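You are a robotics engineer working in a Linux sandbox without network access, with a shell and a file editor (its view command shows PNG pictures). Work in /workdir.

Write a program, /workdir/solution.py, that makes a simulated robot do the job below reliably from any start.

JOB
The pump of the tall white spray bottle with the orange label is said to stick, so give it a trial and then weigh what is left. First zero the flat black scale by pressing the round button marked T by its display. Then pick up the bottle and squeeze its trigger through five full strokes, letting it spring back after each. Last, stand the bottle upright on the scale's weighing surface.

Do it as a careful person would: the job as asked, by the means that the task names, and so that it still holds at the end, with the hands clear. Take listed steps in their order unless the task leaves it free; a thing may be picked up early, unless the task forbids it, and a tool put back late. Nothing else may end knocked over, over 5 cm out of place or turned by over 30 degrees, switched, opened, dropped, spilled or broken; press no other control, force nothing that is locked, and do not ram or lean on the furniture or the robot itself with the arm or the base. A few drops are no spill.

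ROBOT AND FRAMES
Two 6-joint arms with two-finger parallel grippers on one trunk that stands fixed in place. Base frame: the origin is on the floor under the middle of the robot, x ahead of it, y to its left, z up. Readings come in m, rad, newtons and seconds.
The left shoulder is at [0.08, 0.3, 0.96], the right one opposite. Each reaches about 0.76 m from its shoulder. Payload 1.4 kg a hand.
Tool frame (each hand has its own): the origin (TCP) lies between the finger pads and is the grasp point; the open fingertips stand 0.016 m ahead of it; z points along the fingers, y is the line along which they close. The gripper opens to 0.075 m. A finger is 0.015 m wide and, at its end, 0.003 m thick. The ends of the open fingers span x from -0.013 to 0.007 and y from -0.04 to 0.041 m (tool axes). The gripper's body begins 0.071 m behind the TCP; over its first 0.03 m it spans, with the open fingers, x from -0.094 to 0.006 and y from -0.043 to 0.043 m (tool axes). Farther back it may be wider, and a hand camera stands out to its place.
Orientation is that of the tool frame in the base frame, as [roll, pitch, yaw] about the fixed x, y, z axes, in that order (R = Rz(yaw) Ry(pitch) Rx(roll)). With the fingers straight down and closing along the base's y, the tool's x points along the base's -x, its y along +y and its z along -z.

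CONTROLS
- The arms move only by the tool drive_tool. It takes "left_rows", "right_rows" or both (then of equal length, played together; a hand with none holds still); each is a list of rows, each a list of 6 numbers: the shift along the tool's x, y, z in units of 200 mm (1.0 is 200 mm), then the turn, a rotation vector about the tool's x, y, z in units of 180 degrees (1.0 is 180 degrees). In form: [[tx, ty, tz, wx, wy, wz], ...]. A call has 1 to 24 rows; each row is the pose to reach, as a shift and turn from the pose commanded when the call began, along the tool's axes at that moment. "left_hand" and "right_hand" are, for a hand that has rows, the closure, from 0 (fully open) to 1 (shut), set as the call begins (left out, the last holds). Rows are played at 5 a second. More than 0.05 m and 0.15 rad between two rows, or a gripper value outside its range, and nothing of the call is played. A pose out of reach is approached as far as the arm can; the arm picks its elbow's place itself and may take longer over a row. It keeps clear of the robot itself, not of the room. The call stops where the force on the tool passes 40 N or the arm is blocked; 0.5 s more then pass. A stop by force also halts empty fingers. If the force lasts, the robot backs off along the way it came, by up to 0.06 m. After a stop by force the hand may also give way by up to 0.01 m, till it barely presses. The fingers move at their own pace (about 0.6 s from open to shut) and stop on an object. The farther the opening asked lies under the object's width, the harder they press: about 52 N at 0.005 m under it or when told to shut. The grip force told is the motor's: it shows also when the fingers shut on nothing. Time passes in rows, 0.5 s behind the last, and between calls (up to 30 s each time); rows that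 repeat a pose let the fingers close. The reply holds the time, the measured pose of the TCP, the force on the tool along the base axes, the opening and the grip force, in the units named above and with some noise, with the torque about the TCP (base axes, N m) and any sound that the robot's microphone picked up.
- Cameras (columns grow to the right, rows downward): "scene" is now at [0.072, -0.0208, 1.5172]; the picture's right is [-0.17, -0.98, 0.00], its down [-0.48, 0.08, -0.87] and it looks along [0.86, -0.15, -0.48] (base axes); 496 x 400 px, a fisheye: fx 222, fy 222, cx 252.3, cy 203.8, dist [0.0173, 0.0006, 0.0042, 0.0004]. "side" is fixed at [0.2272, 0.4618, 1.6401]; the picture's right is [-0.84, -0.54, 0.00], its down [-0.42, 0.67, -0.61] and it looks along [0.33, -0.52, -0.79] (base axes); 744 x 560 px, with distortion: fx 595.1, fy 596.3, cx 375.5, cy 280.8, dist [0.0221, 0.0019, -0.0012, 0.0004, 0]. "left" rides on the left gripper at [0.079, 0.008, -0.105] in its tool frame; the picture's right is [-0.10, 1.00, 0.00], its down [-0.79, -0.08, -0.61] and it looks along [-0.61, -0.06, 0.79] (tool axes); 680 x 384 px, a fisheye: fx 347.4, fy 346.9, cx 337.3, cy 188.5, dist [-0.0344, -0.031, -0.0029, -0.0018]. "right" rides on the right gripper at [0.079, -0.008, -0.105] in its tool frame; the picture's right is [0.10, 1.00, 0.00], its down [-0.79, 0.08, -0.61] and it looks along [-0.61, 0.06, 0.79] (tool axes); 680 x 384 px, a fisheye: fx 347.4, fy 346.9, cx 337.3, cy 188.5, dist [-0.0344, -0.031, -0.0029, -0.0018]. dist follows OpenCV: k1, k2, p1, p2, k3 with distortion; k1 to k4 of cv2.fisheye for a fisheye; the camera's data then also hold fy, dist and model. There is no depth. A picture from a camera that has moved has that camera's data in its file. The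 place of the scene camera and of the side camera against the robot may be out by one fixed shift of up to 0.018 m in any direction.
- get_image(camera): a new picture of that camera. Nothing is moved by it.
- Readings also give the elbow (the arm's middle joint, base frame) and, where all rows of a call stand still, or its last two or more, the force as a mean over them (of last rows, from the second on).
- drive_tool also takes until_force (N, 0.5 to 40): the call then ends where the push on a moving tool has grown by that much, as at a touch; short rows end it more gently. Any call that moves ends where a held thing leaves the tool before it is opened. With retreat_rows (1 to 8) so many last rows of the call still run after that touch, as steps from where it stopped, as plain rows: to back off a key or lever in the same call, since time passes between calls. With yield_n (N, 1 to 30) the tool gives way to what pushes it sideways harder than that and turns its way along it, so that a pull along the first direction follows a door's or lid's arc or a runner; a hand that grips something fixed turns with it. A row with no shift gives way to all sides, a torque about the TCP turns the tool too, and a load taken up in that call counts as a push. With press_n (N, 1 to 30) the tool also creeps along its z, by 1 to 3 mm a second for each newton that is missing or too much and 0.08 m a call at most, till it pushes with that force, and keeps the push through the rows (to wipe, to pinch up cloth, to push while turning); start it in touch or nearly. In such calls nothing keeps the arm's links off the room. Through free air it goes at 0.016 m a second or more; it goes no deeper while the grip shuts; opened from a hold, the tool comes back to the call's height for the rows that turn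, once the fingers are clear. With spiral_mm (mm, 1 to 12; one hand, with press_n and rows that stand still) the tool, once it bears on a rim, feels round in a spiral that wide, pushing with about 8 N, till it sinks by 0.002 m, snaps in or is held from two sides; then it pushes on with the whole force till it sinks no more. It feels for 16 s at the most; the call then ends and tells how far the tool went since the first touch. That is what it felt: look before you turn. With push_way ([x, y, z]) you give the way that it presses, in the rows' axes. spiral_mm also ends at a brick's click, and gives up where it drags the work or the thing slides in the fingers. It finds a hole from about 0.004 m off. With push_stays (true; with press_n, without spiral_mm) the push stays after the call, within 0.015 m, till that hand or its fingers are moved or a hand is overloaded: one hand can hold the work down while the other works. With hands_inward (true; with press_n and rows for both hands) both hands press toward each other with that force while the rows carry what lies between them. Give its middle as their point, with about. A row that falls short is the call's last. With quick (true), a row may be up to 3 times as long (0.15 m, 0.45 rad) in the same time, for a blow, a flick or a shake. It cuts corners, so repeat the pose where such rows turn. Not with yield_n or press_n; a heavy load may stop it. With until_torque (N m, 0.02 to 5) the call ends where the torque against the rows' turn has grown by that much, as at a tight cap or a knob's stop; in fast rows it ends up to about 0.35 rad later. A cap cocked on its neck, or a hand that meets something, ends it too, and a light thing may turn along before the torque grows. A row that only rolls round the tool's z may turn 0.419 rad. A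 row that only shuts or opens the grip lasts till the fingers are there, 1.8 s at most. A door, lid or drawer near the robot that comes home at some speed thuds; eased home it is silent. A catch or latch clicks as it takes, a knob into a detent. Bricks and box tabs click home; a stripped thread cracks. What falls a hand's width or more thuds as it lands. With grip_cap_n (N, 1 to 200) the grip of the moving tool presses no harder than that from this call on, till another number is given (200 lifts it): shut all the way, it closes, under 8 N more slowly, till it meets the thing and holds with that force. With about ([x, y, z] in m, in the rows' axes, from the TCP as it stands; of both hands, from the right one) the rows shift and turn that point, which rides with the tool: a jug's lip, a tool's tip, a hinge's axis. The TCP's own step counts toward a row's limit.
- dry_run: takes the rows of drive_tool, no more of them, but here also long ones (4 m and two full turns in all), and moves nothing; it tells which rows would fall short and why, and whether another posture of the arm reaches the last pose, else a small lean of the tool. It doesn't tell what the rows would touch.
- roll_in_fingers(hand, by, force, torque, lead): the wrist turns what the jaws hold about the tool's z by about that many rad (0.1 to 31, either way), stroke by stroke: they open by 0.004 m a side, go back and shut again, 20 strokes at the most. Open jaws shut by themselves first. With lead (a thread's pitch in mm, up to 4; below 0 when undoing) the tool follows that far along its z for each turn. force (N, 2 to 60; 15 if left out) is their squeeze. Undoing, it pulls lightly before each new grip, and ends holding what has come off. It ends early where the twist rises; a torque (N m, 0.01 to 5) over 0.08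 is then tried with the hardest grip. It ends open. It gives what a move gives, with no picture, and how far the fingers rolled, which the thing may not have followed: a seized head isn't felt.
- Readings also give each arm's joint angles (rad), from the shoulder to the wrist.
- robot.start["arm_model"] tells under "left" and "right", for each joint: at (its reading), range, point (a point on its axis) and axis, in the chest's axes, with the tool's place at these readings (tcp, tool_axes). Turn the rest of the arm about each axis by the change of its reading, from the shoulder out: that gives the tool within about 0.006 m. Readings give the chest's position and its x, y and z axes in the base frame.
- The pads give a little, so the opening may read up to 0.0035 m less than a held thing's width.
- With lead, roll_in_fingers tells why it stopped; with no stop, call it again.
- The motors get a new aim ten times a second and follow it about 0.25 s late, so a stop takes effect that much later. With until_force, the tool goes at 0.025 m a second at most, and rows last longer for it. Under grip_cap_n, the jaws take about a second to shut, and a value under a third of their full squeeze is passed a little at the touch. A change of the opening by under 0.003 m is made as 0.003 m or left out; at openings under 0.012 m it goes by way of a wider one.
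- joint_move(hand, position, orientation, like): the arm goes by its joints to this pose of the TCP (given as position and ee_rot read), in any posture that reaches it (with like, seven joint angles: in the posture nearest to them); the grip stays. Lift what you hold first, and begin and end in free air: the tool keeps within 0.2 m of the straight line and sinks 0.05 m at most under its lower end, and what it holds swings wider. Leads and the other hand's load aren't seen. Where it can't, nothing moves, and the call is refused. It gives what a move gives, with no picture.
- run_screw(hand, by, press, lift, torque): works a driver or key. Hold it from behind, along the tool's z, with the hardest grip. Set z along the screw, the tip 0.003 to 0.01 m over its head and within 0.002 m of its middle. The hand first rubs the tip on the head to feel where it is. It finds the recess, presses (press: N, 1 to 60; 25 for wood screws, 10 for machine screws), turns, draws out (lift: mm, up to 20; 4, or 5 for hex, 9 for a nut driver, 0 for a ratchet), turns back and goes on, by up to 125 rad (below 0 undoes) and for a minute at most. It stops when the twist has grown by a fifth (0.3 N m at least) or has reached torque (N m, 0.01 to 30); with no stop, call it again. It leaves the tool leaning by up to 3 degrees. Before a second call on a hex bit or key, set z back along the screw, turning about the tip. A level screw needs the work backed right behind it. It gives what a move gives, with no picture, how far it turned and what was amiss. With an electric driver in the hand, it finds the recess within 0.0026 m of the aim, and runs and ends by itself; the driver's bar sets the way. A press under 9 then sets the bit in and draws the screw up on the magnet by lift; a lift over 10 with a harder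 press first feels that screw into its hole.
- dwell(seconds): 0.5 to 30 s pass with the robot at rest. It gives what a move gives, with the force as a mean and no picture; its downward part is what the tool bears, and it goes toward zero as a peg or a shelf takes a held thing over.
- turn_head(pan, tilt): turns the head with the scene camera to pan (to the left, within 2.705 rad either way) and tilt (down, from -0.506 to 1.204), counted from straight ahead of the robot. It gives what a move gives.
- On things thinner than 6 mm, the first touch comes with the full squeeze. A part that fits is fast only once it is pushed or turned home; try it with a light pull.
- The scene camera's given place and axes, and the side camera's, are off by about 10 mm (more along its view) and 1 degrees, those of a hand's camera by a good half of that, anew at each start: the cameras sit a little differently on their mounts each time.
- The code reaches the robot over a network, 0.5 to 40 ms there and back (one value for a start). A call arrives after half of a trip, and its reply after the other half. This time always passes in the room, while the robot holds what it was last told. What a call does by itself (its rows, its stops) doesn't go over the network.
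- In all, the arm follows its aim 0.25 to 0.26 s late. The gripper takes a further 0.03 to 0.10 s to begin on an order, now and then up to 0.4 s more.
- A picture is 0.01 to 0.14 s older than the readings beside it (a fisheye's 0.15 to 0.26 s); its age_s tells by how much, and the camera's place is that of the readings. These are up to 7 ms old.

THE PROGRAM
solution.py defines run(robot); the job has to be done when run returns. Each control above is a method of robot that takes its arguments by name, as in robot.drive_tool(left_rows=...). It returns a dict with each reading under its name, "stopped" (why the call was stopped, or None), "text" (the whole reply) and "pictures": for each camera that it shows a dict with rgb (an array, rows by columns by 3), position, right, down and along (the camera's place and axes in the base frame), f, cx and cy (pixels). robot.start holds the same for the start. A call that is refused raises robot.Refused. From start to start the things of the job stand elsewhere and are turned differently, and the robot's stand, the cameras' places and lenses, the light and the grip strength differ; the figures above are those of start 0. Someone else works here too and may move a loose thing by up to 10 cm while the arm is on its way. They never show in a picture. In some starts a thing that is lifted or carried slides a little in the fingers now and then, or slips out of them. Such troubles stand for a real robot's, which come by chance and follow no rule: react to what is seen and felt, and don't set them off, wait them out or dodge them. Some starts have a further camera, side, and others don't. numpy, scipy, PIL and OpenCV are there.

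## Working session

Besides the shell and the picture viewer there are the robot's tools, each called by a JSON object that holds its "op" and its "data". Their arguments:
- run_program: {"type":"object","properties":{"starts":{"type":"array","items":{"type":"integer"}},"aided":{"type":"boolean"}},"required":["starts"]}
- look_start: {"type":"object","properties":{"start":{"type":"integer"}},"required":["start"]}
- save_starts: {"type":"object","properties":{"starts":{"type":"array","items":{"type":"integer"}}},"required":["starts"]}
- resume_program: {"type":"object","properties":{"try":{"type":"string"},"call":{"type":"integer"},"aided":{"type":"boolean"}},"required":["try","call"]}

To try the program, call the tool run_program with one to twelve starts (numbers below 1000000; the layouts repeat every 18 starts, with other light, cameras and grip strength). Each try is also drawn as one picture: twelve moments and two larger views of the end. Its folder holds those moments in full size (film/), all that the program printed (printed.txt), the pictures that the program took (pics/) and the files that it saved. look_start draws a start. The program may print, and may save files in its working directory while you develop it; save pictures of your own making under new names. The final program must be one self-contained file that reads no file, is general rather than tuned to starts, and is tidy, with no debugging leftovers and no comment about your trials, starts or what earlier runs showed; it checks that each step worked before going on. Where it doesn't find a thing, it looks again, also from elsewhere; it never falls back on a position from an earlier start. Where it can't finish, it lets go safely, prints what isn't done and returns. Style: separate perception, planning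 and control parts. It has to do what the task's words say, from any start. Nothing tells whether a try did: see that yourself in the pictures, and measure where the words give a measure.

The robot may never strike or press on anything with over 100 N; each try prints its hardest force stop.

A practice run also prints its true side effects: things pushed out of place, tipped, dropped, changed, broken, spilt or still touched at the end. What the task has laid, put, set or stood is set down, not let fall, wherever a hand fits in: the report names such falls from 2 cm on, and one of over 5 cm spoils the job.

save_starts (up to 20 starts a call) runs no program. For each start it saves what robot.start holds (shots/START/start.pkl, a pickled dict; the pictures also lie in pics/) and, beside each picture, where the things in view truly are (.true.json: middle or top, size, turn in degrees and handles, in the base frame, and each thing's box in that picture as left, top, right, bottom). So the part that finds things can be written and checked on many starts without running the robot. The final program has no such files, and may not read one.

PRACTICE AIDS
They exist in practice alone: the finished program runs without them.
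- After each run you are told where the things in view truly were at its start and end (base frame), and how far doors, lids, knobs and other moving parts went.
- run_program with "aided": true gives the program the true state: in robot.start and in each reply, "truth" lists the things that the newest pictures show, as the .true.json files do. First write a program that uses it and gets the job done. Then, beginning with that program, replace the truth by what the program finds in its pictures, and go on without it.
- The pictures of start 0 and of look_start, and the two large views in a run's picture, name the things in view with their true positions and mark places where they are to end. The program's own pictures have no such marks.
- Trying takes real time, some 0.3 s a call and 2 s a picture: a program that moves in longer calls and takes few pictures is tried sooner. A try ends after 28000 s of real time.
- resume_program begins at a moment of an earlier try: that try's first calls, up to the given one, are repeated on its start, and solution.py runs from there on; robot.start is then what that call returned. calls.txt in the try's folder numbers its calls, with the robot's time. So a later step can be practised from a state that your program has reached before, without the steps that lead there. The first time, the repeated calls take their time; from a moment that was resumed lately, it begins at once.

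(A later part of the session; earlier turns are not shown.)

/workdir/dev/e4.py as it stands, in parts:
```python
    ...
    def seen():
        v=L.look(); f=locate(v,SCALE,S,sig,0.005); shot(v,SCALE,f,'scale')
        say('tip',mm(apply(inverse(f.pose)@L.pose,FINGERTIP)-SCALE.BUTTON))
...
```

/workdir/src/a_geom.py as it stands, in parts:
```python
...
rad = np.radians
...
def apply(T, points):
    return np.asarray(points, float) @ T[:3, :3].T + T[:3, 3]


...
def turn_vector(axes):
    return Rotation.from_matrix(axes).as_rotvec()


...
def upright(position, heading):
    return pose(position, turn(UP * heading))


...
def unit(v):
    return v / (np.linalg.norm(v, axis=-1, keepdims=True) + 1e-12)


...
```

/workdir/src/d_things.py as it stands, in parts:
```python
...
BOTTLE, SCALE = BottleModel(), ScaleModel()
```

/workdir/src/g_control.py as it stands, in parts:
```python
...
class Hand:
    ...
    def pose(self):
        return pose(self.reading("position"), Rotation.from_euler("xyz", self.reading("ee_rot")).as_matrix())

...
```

```bash
cd /workdir && cat src/g_control.py
```

```text
# ======================================================================== control

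class Rig:
    """The robot with its newest readings."""

    def __init__(self, robot):
        self.robot, self.readings = robot, robot.start
        self.left, self.right = self.hands = Hand(self, "left"), Hand(self, "right")

    def look(self):
        """A view from the head, with the robot's arms left out."""
        view = View(self.robot.get_image(camera="scene")["pictures"]["scene"])
        for hand in self.hands:
            hand.hide_from(view)
        return view

    def heard(self, sound):
        return sound in str(self.readings.get("heard"))

    def wait(self, seconds):
        self.readings = self.robot.dwell(seconds=seconds)

    def face(self, point):
        way = point - self.robot.start["pictures"]["scene"]["position"]
        self.readings = self.robot.turn_head(pan=float(heading_of(way)), tilt=float(np.arcsin(-unit(way)[2])))


class Hand:
    """One arm with its gripper and camera. Poses are those that this arm's readings give."""
    FREE, CAREFUL, FINE = (0.04, 0.13), (0.02, 0.08), (0.008, 0.04)     # longest step of a row: m, rad

    def __init__(self, rig, name):
        self.rig, self.name = rig, name
        start = rig.readings
        self.arm = Arm(start["arm_model"][name], pose(start["chest position"], np.transpose(start["chest axes"])))
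        self.nominal = inverse(self.pose) @ View(start["pictures"][name]).pose
        self.mount = calibrate_mount(start["pictures"][name], self.nominal, self.opening)
        self.aim, self.lift, self.span = self.pose, 0.0, WIDEST
        self.rest = pose(self.arm.shoulder + [0.25, 0, 0.09], hand_axes(0, rad(35)))

    def reading(self, key):
        return self.rig.readings[f"{self.name}_{key}"]

    @property
    def pose(self):
        return pose(self.reading("position"), Rotation.from_euler("xyz", self.reading("ee_rot")).as_matrix())

    @property
    def angles(self):
        return self.arm.solve(self.pose, np.array(self.reading("joint angles"))[self.arm.used])[0]

    @property
    def trim(self):
        """How far the joints' aims lead them, beyond what the force of lifting explains."""
        angles = self.angles
        return self.arm.solve(self.aim, angles)[0] - angles - self.arm.effort(angles, self.lift)

    @property
    def opening(self):
        return self.reading("opening")

    @property
    def at_rest(self):
        return np.linalg.norm(self.pose[:3, 3] - self.rest[:3, 3]) < 0.03

    def picture(self):
        return self.rig.robot.get_image(camera=self.name)["pictures"][self.name]

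    def calibrate(self):
        fit = calibrate_mount(self.picture(), self.nominal, self.opening)
        self.mount = max(self.mount, fit, key=lambda mount: mount.match)

    def look(self):
        """A view from this hand, with its own fingers left out."""
        view = View(self.picture())
        tool = view.pose @ inverse(self.nominal)
        view.pose = tool @ self.mount.pose
        hide_gripper(view, tool, self.opening)
        return view

    def hide_from(self, view):
        joints = self.arm.forward(self.angles)[2]
        ball = unit(np.mgrid[-1:2, -1:2, -1:2].reshape(3, -1).T)
        for middle, radius in zip(apply(self.pose, HAND_BALLS[:, :3]), HAND_BALLS[:, 3]):
            view.hide(middle + (radius + 0.005) * ball, 1)
        for a, b in zip(joints[1:3], joints[2:4]):
            view.hide(np.vstack([a + 0.055 * ball, b + 0.055 * ball]), 1)

    def play(self, poses, lift=None, opening=None, trim=None):
        """Drive the tool through poses while the force with which it lifts changes to `lift`. The joints' aims lead
        by what that force takes, and by `trim`: by default, whatever else they lead by now."""
        lifts = np.linspace(self.lift, self.lift if lift is None else lift, len(poses) + 1)[1:]
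        trim = self.trim if trim is None else trim
        angles, aims = self.angles, []
        for target, force in zip(poses, lifts):
            angles, miss = self.arm.solve(target, angles)
            if miss > 0.02:
                raise Setback(f"a pose is out of the {self.name} arm's reach")
            aim = np.clip(angles + trim + self.arm.effort(angles, force), *self.arm.limits.T)
            aims += divided(aims[-1] if aims else self.aim, self.arm.forward(aim)[0], 0.045, 0.14)
        aims.append(aims[-1])
        self.lift, self.span = lifts[-1], opening or self.span
        grip = {} if opening is None else {f"{self.name}_hand": float(np.clip(1 - opening / WIDEST, 0, 1))}
        for first in range(0, len(aims), 24):
            part = aims[first:first + 24]
            rows = [(twist(inverse(self.aim) @ T) / np.repeat([0.2, np.pi], 3)).tolist() for T in part]
            self.rig.readings = self.rig.robot.drive_tool(**{f"{self.name}_rows": rows}, **grip)
            self.aim = part[-1]
            log('play', self.name, target=poses[-1], got=self.pose, rows=len(rows), options=f'L{self.lift:.1f}' if self.lift else '')  #DBG
            if self.rig.readings["stopped"]:
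                self.aim, self.lift = self.pose, 0.0
                raise Setback(f"the {self.name} arm was stopped: {self.rig.readings['stopped']}")

    def move(self, *targets, pace=FREE, **options):
        poses = [self.pose]
        for target in targets:
            poses += between(poses[-1], target, *pace)
        self.play(poses[1:], **options)

    def settle(self, target, within=0.002, pace=CAREFUL):
        """Move to a pose, and make up for what the soft joints fall short."""
        for _ in range(4):
            error = twist(inverse(self.pose) @ target)
            if np.linalg.norm(error[:3]) < within and np.linalg.norm(error[3:]) < rad(1) + 5 * within:
                return
            self.move(target, pace=pace)

    def grip(self, opening):
        self.play([self.pose] * 2, opening=opening)

    def weigh(self):
        """Book what the joints give way by as the force of lifting."""
        per_newton = self.arm.effort(self.angles, 1.0)
        self.lift += self.trim @ per_newton / (per_newton @ per_newton)

    def go_round(self, target, centre, **options):
        """Move to a pose without coming nearer to what stands at `centre`."""
        self.move(*around(self.pose, target, centre), **options)

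    def close_in(self, grasp, bottle, others=()):
        """Bring the open fingers round the bottle, looking on the way. Gives the bottle's pose as last seen."""
        self.go_round(backed(bottle @ grasp.tool, STANDOFF), bottle[:3, 3], opening=grasp.opening)
        for distance, slack in ((0.055, 0.03), (0.02, 0.012), (0, 0.006)):
            bottle = recognise(self.look(), BOTTLE, bottle, slack)
            self.settle(backed(bottle @ grasp.tool, distance))
        bottle = recognise(self.look(), BOTTLE, bottle, 0.005)
        log('tcp in bottle', mm((inverse(bottle) @ self.pose)[:3, 3]) + dg(turn_vector((inverse(bottle @ grasp.tool) @ self.pose)[:3, :3])))  #DBG
        return bottle

    def withdraw(self):
        """Let go of what is between the fingers, and draw them straight back."""
        if 0.005 < self.opening < self.span - 0.004:
            if self.lift > 0:
                self.play([self.pose] * 10, lift=-2)
            self.grip(self.span)
        self.lift = 0.0
        if not self.at_rest:
            self.move(backed(self.pose, STANDOFF), pace=self.CAREFUL)

    def go_home(self):
        if not self.at_rest:
            self.go_round(self.rest, backed(self.pose, -STANDOFF)[:3, 3], opening=WIDEST)


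class Hold:
    """A hand's hold on the bottle. Poses of the bottle are those that this hand's readings give."""
    MOST_SLIDE = 0.01

    def __init__(self, hand, grasp, bottle):
        self.hand, self.grasp, self.home, self.unloaded = hand, grasp, bottle, hand.trim
        self.held = inverse(hand.pose) @ bottle @ upright((0, 0, 0), grasp.skew * grasp.flat)

    @property
    def bottle(self):
        return self.hand.pose @ self.held

    @property
    def grips(self):
        return abs(self.hand.opening - self.grasp.width) < 0.008

    def feel(self):
        if not self.grips:
            raise Setback("the bottle is not in the fingers")

    def check(self):
        """Make sure that the bottle is in the fingers, and see how it sits there."""
        self.feel()
        self.held = inverse(self.hand.pose) @ recognise(self.hand.look(), BOTTLE, self.bottle, 0.02)
        log('held', mm(inverse(self.held)[:3, 3]) + dg(turn_vector((inverse(self.held @ self.grasp.tool))[:3, :3])) + _truth())  #DBG
        if inverse(self.held)[2, 3] - self.grasp.point[2] > self.MOST_SLIDE:
            raise Setback("the bottle has slid in the fingers")

    def lift(self):
        """Grip, pull upward harder until the bottle comes off its base, and raise it."""
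        hand = self.hand
        hand.grip(0)
        self.check()
        start = hand.pose
        for force in np.arange(4, 16, 1.5):
            hand.play([start] * 3, lift=force, trim=self.unloaded)
            if hand.pose[2, 3] > start[2, 3] + 0.01:
                break
        hand.settle(shifted(start, CARRYING_HEIGHT * UP), 0.007)
        hand.weigh()
        self.check()

    def carry(self, place, height):
        self.hand.settle(shifted(place, height * UP) @ inverse(self.held), 0.007)
        self.check()

    def put_down(self, place):
        """Lower the bottle until its base bears it, and free the fingers from it."""
        hand, grasp, tool = self.hand, self.grasp, place @ inverse(self.held)
        hand.settle(shifted(tool, 0.008 * UP), 0.006)
        hand.play([tool] * 6, lift=-2, trim=self.unloaded)
        hand.grip(grasp.opening if grasp.flat else grasp.width + 0.012)
        bottle = self.bottle
        for _ in range(0 if grasp.flat else 3):
            bottle = recognise(hand.look(), BOTTLE, bottle, 0.015)
            log('freeing', mm((inverse(bottle) @ hand.pose)[:3, 3]) + dg(turn_vector((inverse(bottle @ grasp.tool) @ hand.pose)[:3, :3])) + _truth())  #DBG
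            if np.linalg.norm((inverse(hand.pose) @ bottle @ grasp.tool)[:2, 3]) < 0.004:
                break
            hand.settle(bottle @ grasp.tool, 0.003)
        hand.grip(grasp.opening)

    def put_back(self):
        """Stand the bottle where it was taken from, whichever way it points now."""
        if self.grips:
            place = moved_like(self.home, self.home, pose(self.home[:3, 3], self.bottle[:3, :3]))
            if np.linalg.norm((self.bottle - self.home)[:2, 3]) > 0.03:
                place = self.home
                self.hand.settle(shifted(place, (CARRYING_HEIGHT + SCALE.HEIGHT) * UP) @ inverse(self.held), 0.01)
            self.put_down(place)
```

```bash
cd /workdir && cat src/h_job.py; cat dev/build.sh dev/dbg.py dev/ed.py dev/lk.sh dev/util.py dev/all.py; ls runs
```

```text
# ======================================================================== the job

class Job:
    """The steps of the job and how far they have got. `scale`, `bottle` and `spots` are as the head last saw them."""
    STROKES = 5
    ALL_ROUND = rad(np.arange(0, 360, 45))

    def __init__(self, robot):
        self.rig = Rig(robot)
        self.holder, self.pumper = self.rig.hands
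        self.scale = self.bottle = self.spots = self.hold = None
        self.zeroed, self.strokes, self.weighed = False, 0, False

    def undone(self):
        steps = {"zeroing the scale": self.zeroed,
                 f"{self.STROKES - self.strokes} strokes of the trigger": self.strokes == self.STROKES,
                 "standing the bottle on the scale": self.weighed}
        return [step for step, done in steps.items() if not done]

    def advance(self):
        """Look at how things stand, and take the next step."""
        self.survey()
        if not self.zeroed:
            self.zero_scale()
        elif self.strokes == self.STROKES and self.is_on_scale():
            self.weighed = True
        else:
            self.handle_bottle()

    def clear_hands(self, *hands):
        for hand in hands or self.rig.hands:
            hand.go_home()

    def survey(self):
        """Find the scale, the bottle and bare bench; look another way if one of them does not show."""
        self.clear_hands()
        if self.scale is None:
            for hand in self.rig.hands:
                hand.calibrate()
        for aside in (0.0, -0.25, 0.25):
            self.rig.face(self.holder.arm.shoulder * [1, 0, 1] + [0.57, aside - 0.05, -0.06])
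            view = self.rig.look()
            scale = search_scale(view, self.holder.arm.shoulder[2] - np.array([0.18, 0.1, 0.02]))
            shot(view, SCALE, scale, 'scenescale')  #DBG
            if scale.match < SCALE.least_match:
                continue
            self.scale = levelled(scale.pose)
            for fit in search_bottle(view, self.scale[2, 3] - SCALE.HEIGHT)[:3]:
                shot(view, BOTTLE, fit, 'scenebottle')  #DBG
                try:
                    self.bottle = self.confirm(levelled(fit.pose))
                except Setback:
                    continue
                self.spots = free_spots(view, self.scale, self.bottle)
                return
            self.clear_hands()
        raise Setback("the scale or the bottle was not found")

    def confirm(self, bottle):
        """Check from close by that the bottle is at a place, and which way it points."""
        hand = min(self.rig.hands, key=lambda hand: np.linalg.norm(hand.arm.shoulder - bottle[:3, 3]))
        seen = self.inspect(hand, bottle, self.ALL_ROUND)
        return upright(bottle[:3, 3], heading_of(seen[:3, 0]))

    def approach(self, hand, point, low=False):
        """A view of a point of the bench from this hand, with the other out of the way."""
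        self.clear_hands(*[other for other in self.rig.hands if other is not hand])
        hand.move(viewing_pose(hand.arm, point, low), opening=WIDEST)
        return hand.look()

    def inspect(self, hand, bottle, turns=(0.0,)):
        seen = recognise(self.approach(hand, bottle[:3, 3]), BOTTLE, bottle, 0.04, turns)
        if np.linalg.norm(apply(seen, BOTTLE.pivot) - apply(bottle, BOTTLE.pivot)) > 0.055:
            raise Setback("the bottle has been moved")
        return seen

    def zero_scale(self):
        """Press the T button with the shut fingers, harder until it clicks."""
        (_, *way), hand = max(((plan_press(hand.arm, self.scale, self.bottle), hand) for hand in self.rig.hands),
                              key=lambda plan: plan[0])
        log('press', hand.name + dg(way))  #DBG
        self.clear_hands()
        scale, hover = self.scale, pressing_pose(self.scale, *way, 0.06)
        hand.move(shifted(hover, -0.05 * unit(hover[:3, 2] * [1, 1, 0])), opening=0)
        for height, slack in ((0.03, 0.04), (0.012, 0.015), (0.003, 0.006)):
            view = hand.look()
            scale = recognise(view, SCALE, scale, slack)
            shows_mark(view, scale)
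            hand.settle(pressing_pose(scale, *way, height))
        touch, trim = pressing_pose(scale, *way), hand.trim
        for force in (3, 6, 10, 16, 25):
            hand.play([touch] * 4, lift=-force, trim=trim)
            self.zeroed = self.rig.heard("click")
            if self.zeroed:
                break
        hand.play([touch] * 4, lift=0, trim=trim)
        hand.move(backed(shifted(touch, 0.04 * UP), 0.06), pace=hand.CAREFUL, trim=trim)
        if not self.zeroed:
            raise Setback("the button did not click")

    def handle_bottle(self):
        """Pick the bottle up: to pump and weigh it or, while it points the wrong way for that, to stand it anew."""
        place = plan_work_place(self.holder.arm, self.pumper.arm, self.spots, self.bottle)
        hands = {hand.arm: hand for hand in self.rig.hands}
        merit, arm, grasp, stand = plan_fetch(self.holder.arm, hands, self.bottle, place)
        log('PLAN', f'{hands[arm].name} {merit:.2f} grasp{dg([grasp.heading, grasp.skew, grasp.pitch])} place{mm(place[:3, 3])}{dg(heading_of(place[:3, 0]))} stand{None if stand is None else dg(heading_of(stand[:3, 0]))}')  #DBG
        hand = hands[arm]
        hold = self.hold = Hold(hand, grasp, hand.close_in(grasp, self.inspect(hand, self.bottle)))
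        hold.lift()
        if stand is not None:
            stand = moved_like(hold.home, self.bottle, stand)
            hold.carry(stand, CARRYING_HEIGHT)
        else:
            if self.strokes < self.STROKES:
                hold.carry(moved_like(hold.home, self.bottle, place), PUMPING_HEIGHT)
                self.pump()
            stand = self.carry_to_scale()
        hold.put_down(stand)
        self.hold = None
        hand.withdraw()

    def pump(self):
        """Pinch the trigger against the bottle's collar with the free hand, and let it go again."""
        hand = self.pumper
        first = bottle = hand.close_in(TRIGGER_PINCH, self.hold.bottle)
        while self.strokes < self.STROKES:
            hand.grip(0)
            full = self.rig.heard("click") or abs(hand.opening - TRIGGER_PINCH.width) < 0.003
            self.strokes += full
            log('STROKE', f'{self.strokes} {hand.opening} {self.rig.heard("click")}')  #DBG
            hand.grip(WIDEST)
            self.hold.feel()
            if not full:
                raise Setback("the trigger did not go through a full stroke")
            bottle = self.await_trigger(bottle)
            if first[2, 3] - bottle[2, 3] > Hold.MOST_SLIDE:
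                raise Setback("the bottle has slid in the fingers")
            hand.settle(bottle @ TRIGGER_PINCH.tool, 0.003)
        hand.withdraw()
        hand.go_home()

    def await_trigger(self, bottle):
        """Wait until the trigger is seen to have sprung back. Gives the bottle's pose."""
        for _ in range(4):
            self.rig.wait(0.5)
            view = self.pumper.look()
            bottle = recognise(view, BOTTLE, bottle, 0.008)
            log('tcp in bottle', mm((inverse(bottle) @ self.pumper.pose)[:3, 3]))  #DBG
            if trigger_pull(view, bottle) < rad(5):
                return bottle
        raise Setback("the trigger did not spring back")

    def carry_to_scale(self):
        """Bring the bottle over the weighing surface, with the free hand looking on. Gives the pose to stand it at."""
        hold = self.hold
        stand = plan_standing(hold.hand.arm, self.scale, hold.held)
        on_scale, stand = inverse(self.scale) @ stand, moved_like(hold.home, self.bottle, stand)
        hold.carry(stand, CARRYING_HEIGHT)
        self.pumper.move(viewing_pose(self.pumper.arm, apply(self.scale, SCALE.PAN), low=True))
        for _ in range(4):
            view = self.pumper.look()
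            bottle = recognise(view, BOTTLE, hold.bottle, 0.04)
            view.hide(BOTTLE.surface(bottle))
            goal = recognise(view, SCALE, self.scale, 0.05) @ on_scale
            stand = hold.bottle @ inverse(bottle) @ goal
            log('off', mm((inverse(goal) @ bottle)[:3, 3]) + dg(turn_vector((inverse(goal) @ bottle)[:3, :3])))  #DBG
            if np.linalg.norm((inverse(goal) @ bottle)[:2, 3]) < 0.008:
                return stand
            hold.carry(stand, 0.025)
        raise Setback("the bottle did not come over the weighing surface")

    def is_on_scale(self):
        if np.linalg.norm((inverse(self.scale) @ self.bottle)[:2, 3]) > SCALE.HALF[0]:
            return False
        view = self.approach(self.holder, self.bottle[:3, 3], low=True)
        bottle = recognise(view, BOTTLE, self.bottle, 0.04)
        view.hide(BOTTLE.surface(bottle))
        return stands_on_pan(recognise(view, SCALE, self.scale, 0.04), bottle)

    def let_go(self):
        """After a setback: stand a held bottle back where it came from, and draw both hands back."""
        hold, self.hold = self.hold, None
        steps = [hand.withdraw for hand in self.rig.hands if hold is None or hand is not hold.hand]
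        if hold is not None:
            steps += [hold.put_back, hold.hand.withdraw]
        for step in steps:
            self.attempt(step)

    def attempt(self, step):
        try:
            step()
            return True
        except (Setback, self.rig.robot.Refused) as setback:
            print(f"Setback: {setback}")
            log('SETBACK', setback)  #DBG
            return False


def run(robot):
    job = Job(robot)
    for _ in range(8):
        if not job.attempt(job.advance):
            job.let_go()
        if not job.undone():
            break
    job.attempt(job.clear_hands)
    print("Not done: " + ", ".join(job.undone()) if job.undone() else "Done.")
#!/bin/bash
# build.sh [final | extra-file]
cd /workdir
python3 - "$@" <<'P'
import sys,glob
a=sys.argv[1:]
parts=[open(f).read().strip('\n') for f in sorted(glob.glob('src/[a-z]_*.py'))]
s='\n\n\n'.join(parts)+'\n'
if a and a[0]=='final': s=''.join(l for l in s.splitlines(True) if '#DBG' not in l)
else: s+='\n'+''.join(open(f).read() for f in a)+'\n'+open('dev/dbg.py').read()
compile(s,'solution.py','exec'); open('solution.py','w').write(s)
P
import pickle as _pk, time as _tm, traceback as _tb
_F=open('log.txt','w')
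np.set_printoptions(precision=4,suppress=True,linewidth=200)
def say(*a): print(*a,file=_F,flush=True)
def mm(v): return '['+' '.join(f'{1000*x:.0f}' for x in v)+']'
def dg(v): return '['+' '.join(f'{np.degrees(x):.0f}' for x in np.atleast_1d(v))+']'
def _truth():
    tr={t['name']:t for t in _R.all[-1][2].get('truth',[])}; o=''
    if 'spray bottle' in tr:
        t=tr['spray bottle']; o+=f" TRUE {mm(t['centre'][:2])} y{(t['yaw']+360)%360-180:.0f} t{t['tilt']} f{1000*t['foot_top_z'][0]-860:.0f}"
    if abs(tr.get('spray bottle trigger',{}).get('now',0))>0.3: o+=f" trig {tr['spray bottle trigger']['now']}"
    return o
def log(kind,name=None,**k):
    if kind!='play': say(f'#{_R.n}',kind,name,k or '')
    else:
        r=_R.last; e=k['got'][:3,3]-k['target'][:3,3]; o=k['options']
        say(f"#{_R.n} {name[0]} p={mm(k['got'][:3,3])} e={mm(e)}{dg(turn_vector(k['got'][:3,:3]@k['target'][:3,:3].T))} Fz={r[name+'_ft_force'][2]:.0f} o={1000*r[name+'_opening']:.1f} {o or ''} {r['stopped'] or ''}",*[l for l in r['text'].split('\n') if 'hear' in l.lower() or 'short' in l.lower()])
def shot(view,model,fit,txt=''):
    z=1.5; im=cv2.resize(np.clip(view.rgb,0,255).astype(np.uint8)[...,::-1],None,fx=z,fy=z,interpolation=cv2.INTER_CUBIC)
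    pts,px,ac,k,l=outline_in(view,model,fit.pose)
    col={1:(0,255,0),2:(255,0,255),3:(255,255,0),4:(0,200,0)}
    for p,kk in zip(px,k): cv2.circle(im,tuple(np.round(((p+.5)*z-.5)*8).astype(int)),9,col[kk],-1,cv2.LINE_AA,3)
    if im.shape[1]>900: im=im[::-1,::-1].copy()
    t=f'#{_R.n} {txt} {fit.match:.2f}'; cv2.putText(im,t,(3,28),0,1,(0,0,0),5); cv2.putText(im,t,(3,28),0,1,(0,255,255),2)
    cv2.imwrite(f'fit_{_R.n:03d}_{txt.split(" ")[0]}.jpg',im,[cv2.IMWRITE_JPEG_QUALITY,85])
    T=fit.pose; say(f"#{_R.n} SEE {txt} m={fit.match:.2f} s={fit.support:.0f} {mm(apply(T,model.pivot))} up{dg(T[:2,2])} h{dg(heading_of(T[:3,0]))}"+(_truth() if model is BOTTLE else ''))
class _Spy:
    def __init__(s,robot): s.r=robot; s.start=robot.start; s.Refused=robot.Refused; s.n=0; s.last=robot.start; s.all=[('start',{},{x:y for x,y in robot.start.items() if x!='pictures'})]
    def __getattr__(s,k):
        f=getattr(s.r,k)
        def g(**a):
            s.n+=1; rep=f(**a)
            if 't' in rep: s.last=rep
            s.all.append((k,a,{x:y for x,y in rep.items() if x!='pictures'}))
            return rep
        return g
_run=run
def run(robot):
    global _R
    _R=_Spy(robot); t=_tm.process_time()
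    try: _run(_R)
    except Exception as e: say(_tb.format_exc()); print('EXC',repr(e)[:200])
    finally:
        _pk.dump(_R.all,open('calls.pkl','wb')); print(f'calls {_R.n} t={_R.last["t"]:.0f} cpu={_tm.process_time()-t:.0f}')
def sub(f,a,b,n=1):
    f=[x for x in __import__('glob').glob('/workdir/src/*.py') if x.split('/')[-1][0]==f][0] if len(f)==1 else f
    s=open(f).read(); assert s.count(a)==n,(f,s.count(a),a); open(f,'w').write(s.replace(a,b))
#!/bin/bash
# lk.sh dir from to [regex] : key lines only
/workdir/dev/lg.sh $1 $2 $3 170 | grep -E "${4:-PLAN|SETB|held|freeing|stopped|press|STROKE|off|on pan|thud}" | sed -E 's/: stopped in row.*//; s/stopped in row.*/STOP/; s/SEE //; s/TRUE /T/'
import pickle,glob,json,sys,time,os
import numpy as np, cv2
np.set_printoptions(precision=3,suppress=True,linewidth=200)
def meas(rep,h): return pose(rep[h+'_position'],Rotation.from_euler('xyz',rep[h+'_ee_rot']).as_matrix())
def ldpic(f):
    p=json.load(open(f[:-4]+'.json')); p['rgb']=cv2.imread(f)[...,::-1].copy(); return p
def start(s): return pickle.load(open(f'shots/{s}/start.pkl','rb'))
def things(s):
    th={}
    for f in glob.glob(f'shots/{s%18}/pics/*.true.json'):
        for t in json.load(open(f))['things']: th[t['name']]=t
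    return th
def true_bottle(s):
    th=things(s); b=th['spray bottle']; return upright([*b['centre'][:2],0.86],rad(b['yaw']+180))
def overlay(view,model,T,z=2,box=None,txt='',flip=False):
    im=cv2.resize(np.clip(view.rgb,0,255).astype(np.uint8)[...,::-1],None,fx=z,fy=z,interpolation=cv2.INTER_CUBIC)
    pts,px,ac,k,l=outline_in(view,model,T)
    col={1:(0,255,0),2:(255,0,255),3:(255,255,0),4:(0,200,0)}
    for p,kk in zip(px,k): cv2.circle(im,tuple(np.round(((p+.5)*z-.5)*8).astype(int)),8,col[kk],-1,cv2.LINE_AA,3)
    if box is not None:
        c=((px.max(0)+px.min(0))/2 if len(px) else np.array([340,190.]))*z
        im=cv2.getRectSubPix(im,box,(float(round(c[0])),float(round(c[1]))))
    if flip: im=im[::-1,::-1].copy()
    cv2.putText(im,txt,(3,13),0,0.42,(0,0,0),3); cv2.putText(im,txt,(3,13),0,0.42,(0,255,255),1)
    return im
def sheet(ims,cols,f='v/a.png'):
    ims=list(ims)
    while len(ims)%cols: ims.append(ims[0]*0)
    cv2.imwrite(f,np.vstack([np.hstack(ims[i:i+cols]) for i in range(0,len(ims),cols)]))
NOM={h:untwist(np.mean([twist(inverse(meas(start(s),h))@View(start(s)['pictures'][h]).pose) for s in range(6)],0)) for h in('left','right')}
_M={}
def mount(d,h):
    if (d,h) not in _M: _M[d,h]=calibrate_mount(ldpic(f'{d}/pics/000_{h}.png'),NOM[h],0.075).pose
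    return _M[d,h]
def handview(f,opening=0.075):
    h='left' if 'left' in f else 'right'; v=View(ldpic(f)); tool=v.pose@inverse(NOM[h])
    v.pose=tool@mount(f.split('/pics')[0],h); v.tool=tool; hide_gripper(v,tool,opening); v.name=f.replace('runs/','').replace('/pics','').replace('start','s')[:-4]; return v
class SideView(View):
    def __init__(s,p): super().__init__(p); s.free[:]=1
    def project(s,P):
        L=(np.asarray(P,float)-s.pose[:3,3])@s.pose[:3,:3]; x=L[...,0]/L[...,2];y=L[...,1]/L[...,2];r2=x*x+y*y;k=s.dist;g=1+r2*(k[0]+r2*k[1])
        return np.stack([x*g+2*k[2]*x*y+k[3]*(r2+2*x*x),y*g+k[2]*(r2+2*y*y)+2*k[3]*x*y],-1)*s.focal+s.centre
    def rays(s,px): return unit(np.r_[(px-s.centre)/s.focal,1])@s.pose[:3,:3].T
import glob
for _f in sorted(glob.glob('src/[a-z]_*.py')): exec(compile(open(_f).read(),_f,'exec'))
exec(open('dev/util.py').read())
002_start2
003_start0
003_start17
003_start3
003_start4
003_start5
003_start9
004_start0
004_start7
005_start0
005_start7
006_start0
007_start0
007_start1
008_start2
008_start3
008_start5
009_start0
009_start13
009_start4
009_start7
009_start8
```

```bash
cd /workdir && ls runs/009_start7 | head -8; ls runs/009_start7/pics | wc -l; ls runs/009_start7/pics | head -8; cat runs/009_start4/printed.txt | cut -c1-200; python3 - <<'P'
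import pickle
c=pickle.load(open('runs/009_start7/calls.pkl','rb'))
for i,(k,a,r) in enumerate(c[:12]): print(i,k,a if k!='drive_tool' else '',[x for x in r][:4])
for t in c[3][2].get('truth',[])+c[0][2]['truth']: print({k:v for k,v in t.items() if k!='box'})
P
grep -c . runs/009_start7/log.txt; cat dev/t9.py
```

```text
calls.pkl
calls.txt
film
film.png
fit_006_scenebottle.jpg
fit_006_scenescale.jpg
fit_008_bottle.jpg
fit_011_scale.jpg
196
000_left.json
000_left.png
000_right.json
000_right.png
000_scene.json
000_scene.png
000_side.json
000_side.png
Setback: the button did not click
Setback: the bottle has slid in the fingers
Setback: the bottle has slid in the fingers
Setback: the bottle has slid in the fingers
Setback: a pose is out of the left arm's reach
Setback: the scale or the bottle was not found
Setback: the scale or the bottle was not found
Setback: the scale or the bottle was not found
Not done: 5 strokes of the trigger, standing the bottle on the scale
calls 247 t=416 cpu=126
0 start {} ['stopped', 'text', 't', 'left_position']
1 drive_tool  ['stopped', 'text', 't', 'left_position']
2 drive_tool  ['stopped', 'text', 't', 'left_position']
3 get_image {'camera': 'left'} ['stopped', 'text', 'taken', 'truth']
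4 get_image {'camera': 'right'} ['stopped', 'text', 'taken', 'truth']
5 turn_head {'pan': -0.030868232385347697, 'tilt': 0.8184175772040416} ['stopped', 'text', 't', 'left_position']
6 get_image {'camera': 'scene'} ['stopped', 'text', 'taken', 'truth']
7 drive_tool  ['stopped', 'text', 't', 'left_position']
8 get_image {'camera': 'right'} ['stopped', 'text', 'taken', 'truth']
9 drive_tool  ['stopped', 'text', 't', 'left_position']
10 drive_tool  ['stopped', 'text', 't', 'left_position']
11 get_image {'camera': 'left'} ['stopped', 'text', 'taken', 'truth']
{'name': 'parts scale tare button', 'centre': [0.579, -0.005, 0.879], 'handles': [[0.579, -0.005, 0.881]], 'moves': 'slides', 'axis': [0.0, 0.0, -1.0], 'now': -0.0, 'shut_open': [0.0, 0.002]}
{'name': 'spray bottle', 'centre': [0.643, -0.144, 0.995], 'size': [0.111, 0.058, 0.27], 'yaw': 175.0, 'tilt': 0, 'foot_top_z': [0.86, 1.13]}
{'name': 'spray bottle trigger', 'centre': [0.68, -0.148, 1.085], 'handles': [[0.687, -0.148, 1.08]], 'moves': 'turns', 'axis': [0.09, 1.0, 0.0], 'pivot': [0.676, -0.147, 1.108], 'now': -0.0, 'shut_open': [0.0, 20.0]}
{'name': 'parts scale pan', 'top': [0.683, 0.05, 0.878], 'size': [0.146, 0.14], 'yaw': -90.0}
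{'name': 'big nut', 'centre': [0.6, 0.43, 0.864], 'size': [0.019, 0.016, 0.008], 'yaw': -50.0, 'tilt': 0, 'foot_top_z': [0.86, 0.868]}
{'name': 'vice screw bar', 'centre': [0.46, 0.65, 0.906], 'handles': [[0.458, 0.65, 0.906]], 'moves': 'turns', 'axis': [-1.0, 0.0, 0.0], 'pivot': [0.476, 0.65, 0.906], 'now': 0.0, 'shut_open': [0.0, 200.0]}
{'name': 'long bolt', 'centre': [0.641, 0.481, 0.865], 'size': [0.045, 0.015, 0.013], 'yaw': 20.0, 'tilt': 3, 'foot_top_z': [0.858, 0.873]}
{'name': 'vice jaw', 'centre': [0.535, 0.65, 0.93], 'moves': 'slides', 'axis': [-1.0, 0.0, 0.0], 'now': 0.0, 'shut_open': [0.0, 0.08]}
{'name': 'big nut', 'centre': [0.692, 0.455, 0.864], 'size': [0.019, 0.016, 0.008], 'yaw': -70.0, 'tilt': 0, 'foot_top_z': [0.86, 0.868]}
{'name': 'parts scale tare button', 'centre': [0.579, -0.005, 0.879], 'handles': [[0.579, -0.005, 0.881]], 'moves': 'slides', 'axis': [0.0, 0.0, -1.0], 'now': -0.0, 'shut_open': [0.0, 0.002]}
{'name': 'spray bottle', 'centre': [0.643, -0.144, 0.995], 'size': [0.111, 0.058, 0.27], 'yaw': 175.0, 'tilt': 0, 'foot_top_z': [0.86, 1.13]}
{'name': 'spray bottle trigger', 'centre': [0.68, -0.148, 1.085], 'handles': [[0.687, -0.148, 1.08]], 'moves': 'turns', 'axis': [0.09, 1.0, 0.0], 'pivot': [0.676, -0.147, 1.108], 'now': -0.0, 'shut_open': [0.0, 20.0]}
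{'name': 'parts scale pan', 'top': [0.683, 0.05, 0.878], 'size': [0.146, 0.14], 'yaw': -90.0}
{'name': 'big nut', 'centre': [0.6, 0.43, 0.864], 'size': [0.019, 0.016, 0.008], 'yaw': -50.0, 'tilt': 0, 'foot_top_z': [0.86, 0.868]}
{'name': 'long bolt', 'centre': [0.641, 0.481, 0.865], 'size': [0.045, 0.015, 0.013], 'yaw': 20.0, 'tilt': 3, 'foot_top_z': [0.858, 0.873]}
{'name': 'big nut', 'centre': [0.692, 0.455, 0.864], 'size': [0.019, 0.016, 0.008], 'yaw': -70.0, 'tilt': 0, 'foot_top_z': [0.86, 0.868]}
{'name': 'big nut', 'centre': [0.71, 0.435, 0.864], 'size': [0.019, 0.016, 0.008], 'yaw': -90.0, 'tilt': 0, 'foot_top_z': [0.86, 0.868]}
{'name': 'vice screw bar', 'centre': [0.46, 0.65, 0.906], 'handles': [[0.458, 0.65, 0.906]], 'moves': 'turns', 'axis': [-1.0, 0.0, 0.0], 'pivot': [0.476, 0.65, 0.906], 'now': 0.0, 'shut_open': [0.0, 200.0]}
{'name': 'parts scale', 'centre': [0.665, 0.05, 0.869], 'size': [0.17, 0.22, 0.018], 'yaw': -90.0, 'tilt': 0, 'foot_top_z': [0.86, 0.878]}
{'name': 'long bolt', 'centre': [0.697, 0.518, 0.865], 'size': [0.045, 0.015, 0.013], 'yaw': -138.0, 'tilt': 3, 'foot_top_z': [0.858, 0.873]}
{'name': 'vice jaw', 'centre': [0.535, 0.65, 0.93], 'moves': 'slides', 'axis': [-1.0, 0.0, 0.0], 'now': 0.0, 'shut_open': [0.0, 0.08]}
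{'name': 'long bolt', 'centre': [0.748, 0.468, 0.865], 'size': [0.045, 0.015, 0.013], 'yaw': -98.0, 'tilt': 3, 'foot_top_z': [0.858, 0.873]}
{'name': 'left workbench drawer', 'centre': [0.779, 0.319, 0.735], 'handles': [[0.546, 0.319, 0.758]], 'moves': 'slides', 'axis': [-1.0, 0.0, 0.0], 'now': 0.0, 'shut_open': [0.0, 0.544]}
{'name': 'right workbench drawer', 'centre': [0.779, -0.419, 0.735], 'handles': [[0.546, -0.419, 0.758]], 'moves': 'slides', 'axis': [-1.0, 0.0, 0.0], 'now': 0.0, 'shut_open': [0.0, 0.544]}
{'name': 'wire brush', 'centre': [0.806, 0.22, 0.88], 'size': [0.266, 0.03, 0.04], 'yaw': -88.0, 'tilt': 0, 'foot_top_z': [0.86, 0.9], 'handles': [[0.803, 0.296, 0.893]]}
418
exec(open('dev/all.py').read())
nm=lambda g:{0:'REAR',180:'FRONT',90:'CR',-90:'CL'}[round(np.degrees(g.heading))]+f' sk{np.degrees(g.skew):.0f} p{np.degrees(g.pitch):.0f}'
for s in range(18):
    st=start(s); L,R=[Arm(st['arm_model'][h],pose(st['chest position'])) for h in('left','right')]
    c=np.array(things(s)['parts scale']['centre'])+[0,0,.009]; S=pose(c); B=true_bottle(s); t=time.time()
    m,h,p=plan_press(L,S,B); o=f'{s} press {m:.2f} h{np.degrees(h):.0f} p{np.degrees(p):.0f} e{L.ease(pressing_pose(S,h,p,.04)):.2f} c{clearance(pressing_pose(S,h,p),B):.3f}'
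    g=level_grid(0.86,0.005).reshape(-1,3); sp=g[(g[:,0]>c[0]-.055)&(g[:,0]<max(B[0,3],c[0]-.015))&(g[:,1]<c[1]-.173)]
    P=plan_work_place(L,R,sp,B); o+=f' | {P[:2,3]} {np.degrees(heading_of(P[:3,0])):.0f} m{pumping_merit(L,R,P):.2f} | N{np.degrees(heading_of(B[:3,0])):.0f}'
    for k in range(4):
        m,arm,gr,stand=plan_fetch(L,(L,R),B,P); o+=f' {"L" if arm is L else "R"}:{nm(gr)} {m:.2f}'
        if stand is None: break
        B=stand; o+=f'>{np.degrees(heading_of(B[:3,0])):.0f}'
    F=plan_standing(L,S,inverse(gr.tool)); o+=f' | {np.degrees(heading_of(F[:3,0])):.0f} e{L.ease(shifted(F,.05*UP)@gr.tool):.2f}'
    print(o,f'{time.time()-t:.0f}s')
```

```bash
cd /workdir && ls runs/009_start7/pics | grep png | sed -n 5,14p | tr '\n' ' '; echo; grep SEE runs/009_start7/log.txt | awk '{print $1,$3,$4}' | tr '\n' ';' | cut -c1-2500; echo; grep -h SEE runs/009_start13/log.txt | awk '{print $1,$3,$4}' | tr '\n' ';' | cut -c1-1500; cat runs/009_start7/pics/$(ls runs/009_start7/pics | grep json | sed -n 8p) | tr -d ' \n' | cut -c1-600
```

```text
004_left.png 005_right.png 008_scene.png 011_right.png 015_left.png 018_left.png 023_left.png 033_scene.png 036_right.png 038_right.png 
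#6 scenescale m=0.79;#6 scenebottle m=0.36;#8 bottle m=0.25;#11 scale m=0.46;#14 scale m=0.73;#18 scale m=0.59;#26 scenescale m=0.80;#26 scenebottle m=0.37;#28 bottle m=0.16;#28 bottle m=0.40;#30 bottle m=0.41;#32 bottle m=0.51;#35 bottle m=0.45;#38 bottle m=0.42;#40 bottle m=0.43;#42 bottle m=0.41;#49 bottle m=0.40;#52 bottle m=0.40;#60 scenescale m=0.80;#60 scenebottle m=0.36;#62 bottle m=0.46;#65 bottle m=0.45;#67 bottle m=0.46;#70 bottle m=0.41;#72 bottle m=0.43;#74 bottle m=0.40;#76 bottle m=0.42;#84 bottle m=0.41;#93 scenescale m=0.80;#93 scenebottle m=0.35;#95 bottle m=0.47;#98 bottle m=0.43;#100 bottle m=0.43;#103 bottle m=0.45;#105 bottle m=0.40;#107 bottle m=0.38;#109 bottle m=0.40;#118 bottle m=0.39;#123 bottle m=0.38;#125 bottle m=0.09;#125 bottle m=0.10;#135 scenescale m=0.80;#135 scenebottle m=0.38;#137 bottle m=0.44;#140 bottle m=0.44;#142 bottle m=0.41;#145 bottle m=0.42;#147 bottle m=0.37;#149 bottle m=0.40;#151 bottle m=0.43;#159 bottle m=0.38;#167 scenescale m=0.79;#167 scenebottle m=0.38;#169 bottle m=0.44;#172 bottle m=0.39;#174 bottle m=0.38;#177 bottle m=0.38;#180 bottle m=0.36;#182 bottle m=0.39;#184 bottle m=0.39;#192 bottle m=0.39;#203 scenescale m=0.80;#203 scenebottle m=0.40;#205 bottle m=0.45;#208 bottle m=0.41;#210 bottle m=0.40;#213 bottle m=0.40;#216 bottle m=0.39;#220 bottle m=0.36;#222 bottle m=0.41;#230 bottle m=0.36;#233 bottle m=0.39;#235 bottle m=0.52;#237 bottle m=0.47;#242 bottle m=0.40;#246 bottle m=0.33;#250 bottle m=0.12;#250 bottle m=0.13;#260 scenescale m=0.80;#260 scenebottle m=0.40;#262 bottle m=0.43;#265 bottle m=0.44;#267 bottle m=0.42;#270 bottle m=0.45;#272 bottle m=0.41;#277 bottle m=0.36;#279 bottle m=0.48;#290 bottle m=0.46;#295 bottle m=0.36;#297 bottle m=0.13;#297 bottle m=0.52;#300 bottle m=0.49;#303 bottle m=0.42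;#305 bottle m=0.35;#309 bottle m=0.22;#309 bottle m=0.35;#315 bottle m=0.36;#322 bottle m=0.34;#328 bottle m=0.34;#337 bottle m=0.42;#339 bottle m=0.47;#339 scale m=0.80;#342 bottle m=0.45;#343 bottle m=0.51;#343 scale m=0.80;#347 bottle m=0.42;#348 bottle m=0.50;#348 scale m=0.80;

#6 scenescale m=0.82;#6 scenebottle m=0.51;#8 bottle m=0.51;#11 scale m=0.43;#13 scale m=0.37;#13 scale m=0.37;#17 scenescale m=0.82;#17 scenebottle m=0.50;#19 bottle m=0.51;#22 scale m=0.42;#25 scale m=0.37;#25 scale m=0.37;#29 scenescale m=0.82;#29 scenebottle m=0.50;#31 bottle m=0.52;#34 scale m=0.43;#36 scale m=0.36;#36 scale m=0.36;#40 scenescale m=0.82;#40 scenebottle m=0.49;#42 bottle m=0.52;#45 scale m=0.43;#50 scale m=0.34;#50 scale m=0.34;#54 scenescale m=0.82;#54 scenebottle m=0.50;#56 bottle m=0.52;#59 scale m=0.42;#64 scale m=0.35;#64 scale m=0.35;#68 scenescale m=0.82;#68 scenebottle m=0.50;#70 bottle m=0.53;#73 scale m=0.42;#77 scale m=0.36;#77 scale m=0.36;#81 scenescale m=0.82;#81 scenebottle m=0.50;#83 bottle m=0.54;#86 scale m=0.44;#91 scale m=0.34;#91 scale m=0.34;#95 scenescale m=0.82;#95 scenebottle m=0.50;#97 bottle m=0.54;#100 scale m=0.43;#105 scale m=0.34;#105 scale m=0.34;
{"position":[0.3212,-0.2344,1.0578],"right":[-0.3426,0.9366,-0.0734],"down":[-0.0743,0.0509,0.9959],"along":[0.9365,0.3467,0.0521],"f":347.4,"cx":337.3,"cy":188.5,"fy":346.9,"dist":[-0.0344,-0.031,-0.0029,-0.0018],"model":"fisheye","age_s":0.226}
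```

```bash
cd /workdir && cat > dev/stub.py <<'P'
exec(open('dev/all.py').read())
def log(*a,**k): pass
def shot(*a,**k): pass
def mm(v): return '['+' '.join(f'{1000*x:.0f}' for x in v)+']'
def dg(v): return '['+' '.join(f'{np.degrees(x):.0f}' for x in np.atleast_1d(v))+']'
def _truth(): return ''
P
cat > dev/ds.py <<'P'
# dataset of hand pictures with logged fits: python3 dev/ds.py out.pkl runs...
exec(open('dev/stub.py').read())
import re
out=[]
for d in sys.argv[2:]:
    c=pickle.load(open(d+'/calls.pkl','rb'))
    files=sorted(f for f in glob.glob(d+'/pics/*.png') if not os.path.basename(f).startswith('000'))
    gi=[i for i,x in enumerate(c) if x[0]=='get_image']
    if len(gi)!=len(files): print('mismatch',d,len(gi),len(files)); continue
    F=dict(zip(gi,files)); seen={}
    for l in open(d+'/log.txt'):
        m=re.match(r'#(\d+) SEE (bottle|scale) m=([\d.]+) s=\d+ \[(.*?)\] up\[(.*?)\] h\[(.*?)\]',l)
        if m: seen[int(m[1]),m[2]]=(float(m[3]),np.array(m[4].split(),float)/1000,rad(np.array(m[5].split(),float)),rad(float(m[6])))
    for (n,name),(match,p,up,h) in seen.items():
        if n not in F: continue
        hand=c[n][1]['camera']; op=[x[2][hand+'_opening'] for x in c[:n+1] if hand+'_opening' in x[2]][-1]
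        model=BOTTLE if name=='bottle' else SCALE
        z=unit(np.r_[up,np.sqrt(max(0,1-up@up))]); x=np.array([np.cos(h),np.sin(h),0]); x[2]=-(x@z)/z[2]; x=unit(x)
        R=np.c_[x,np.cross(z,x),z]; T=pose(p-R@model.pivot,R)
        tr={t['name']:t for t in c[n][2].get('truth',[])}; G=None
        if name=='bottle' and 'spray bottle' in tr and tr['spray bottle']['tilt']<10:
            b=tr['spray bottle']; G=upright([*b['centre'][:2],b['foot_top_z'][0]],rad(b['yaw']+180))
        if name=='scale' and 'parts scale' in tr: G=pose(np.array(tr['parts scale']['centre'])+[0,0,.009])
        out.append(dict(f=F[n],op=op,name=name,match=match,T=T,G=G,n=n))
pickle.dump(out,open(sys.argv[1],'wb'))
for name in('bottle','scale'):
    m=np.array([o['match'] for o in out if o['name']==name]); print(name,len(m),np.histogram(m,np.arange(0,.95,.05))[0])
    model=BOTTLE if name=='bottle' else SCALE
    e=np.array([np.r_[1000*(apply(o['T'],model.pivot)-apply(o['G'],model.pivot)),np.degrees(turn_vector(o['T'][:3,:3]@o['G'][:3,:3].T))] for o in out if o['name']==name and o['G'] is not None and o['match']>(.33 if name=='bottle' else .6)])
    print(' vs truth mean',e.mean(0),'sd',e.std(0),'max',abs(e).max(0))
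P
python3 dev/ds.py dev/ds1.pkl runs/006_start0 runs/007_start* runs/009_start*
```

```text
bottle 375 [ 0  2 44 24  0  8 39 67 87 59 42  3  0  0  0  0  0  0]
 vs truth mean [-1.107  2.918  3.498  0.433 -0.135 -0.074] sd [ 8.394  5.215 15.858  2.04   2.997  2.101] max [32.    21.    48.     7.033 11.031  5.043]
scale 55 [ 0  0  0  0  0  0  4  4  8  1  0  8  0  3  3  9 15  0]
 vs truth mean [ 4.4    2.6    2.6    0.096 -0.202  0.155] sd [ 4.239 12.771 11.089  2.687  2.581  0.999] max [13.    29.    26.     6.02   4.046  2.028]
```

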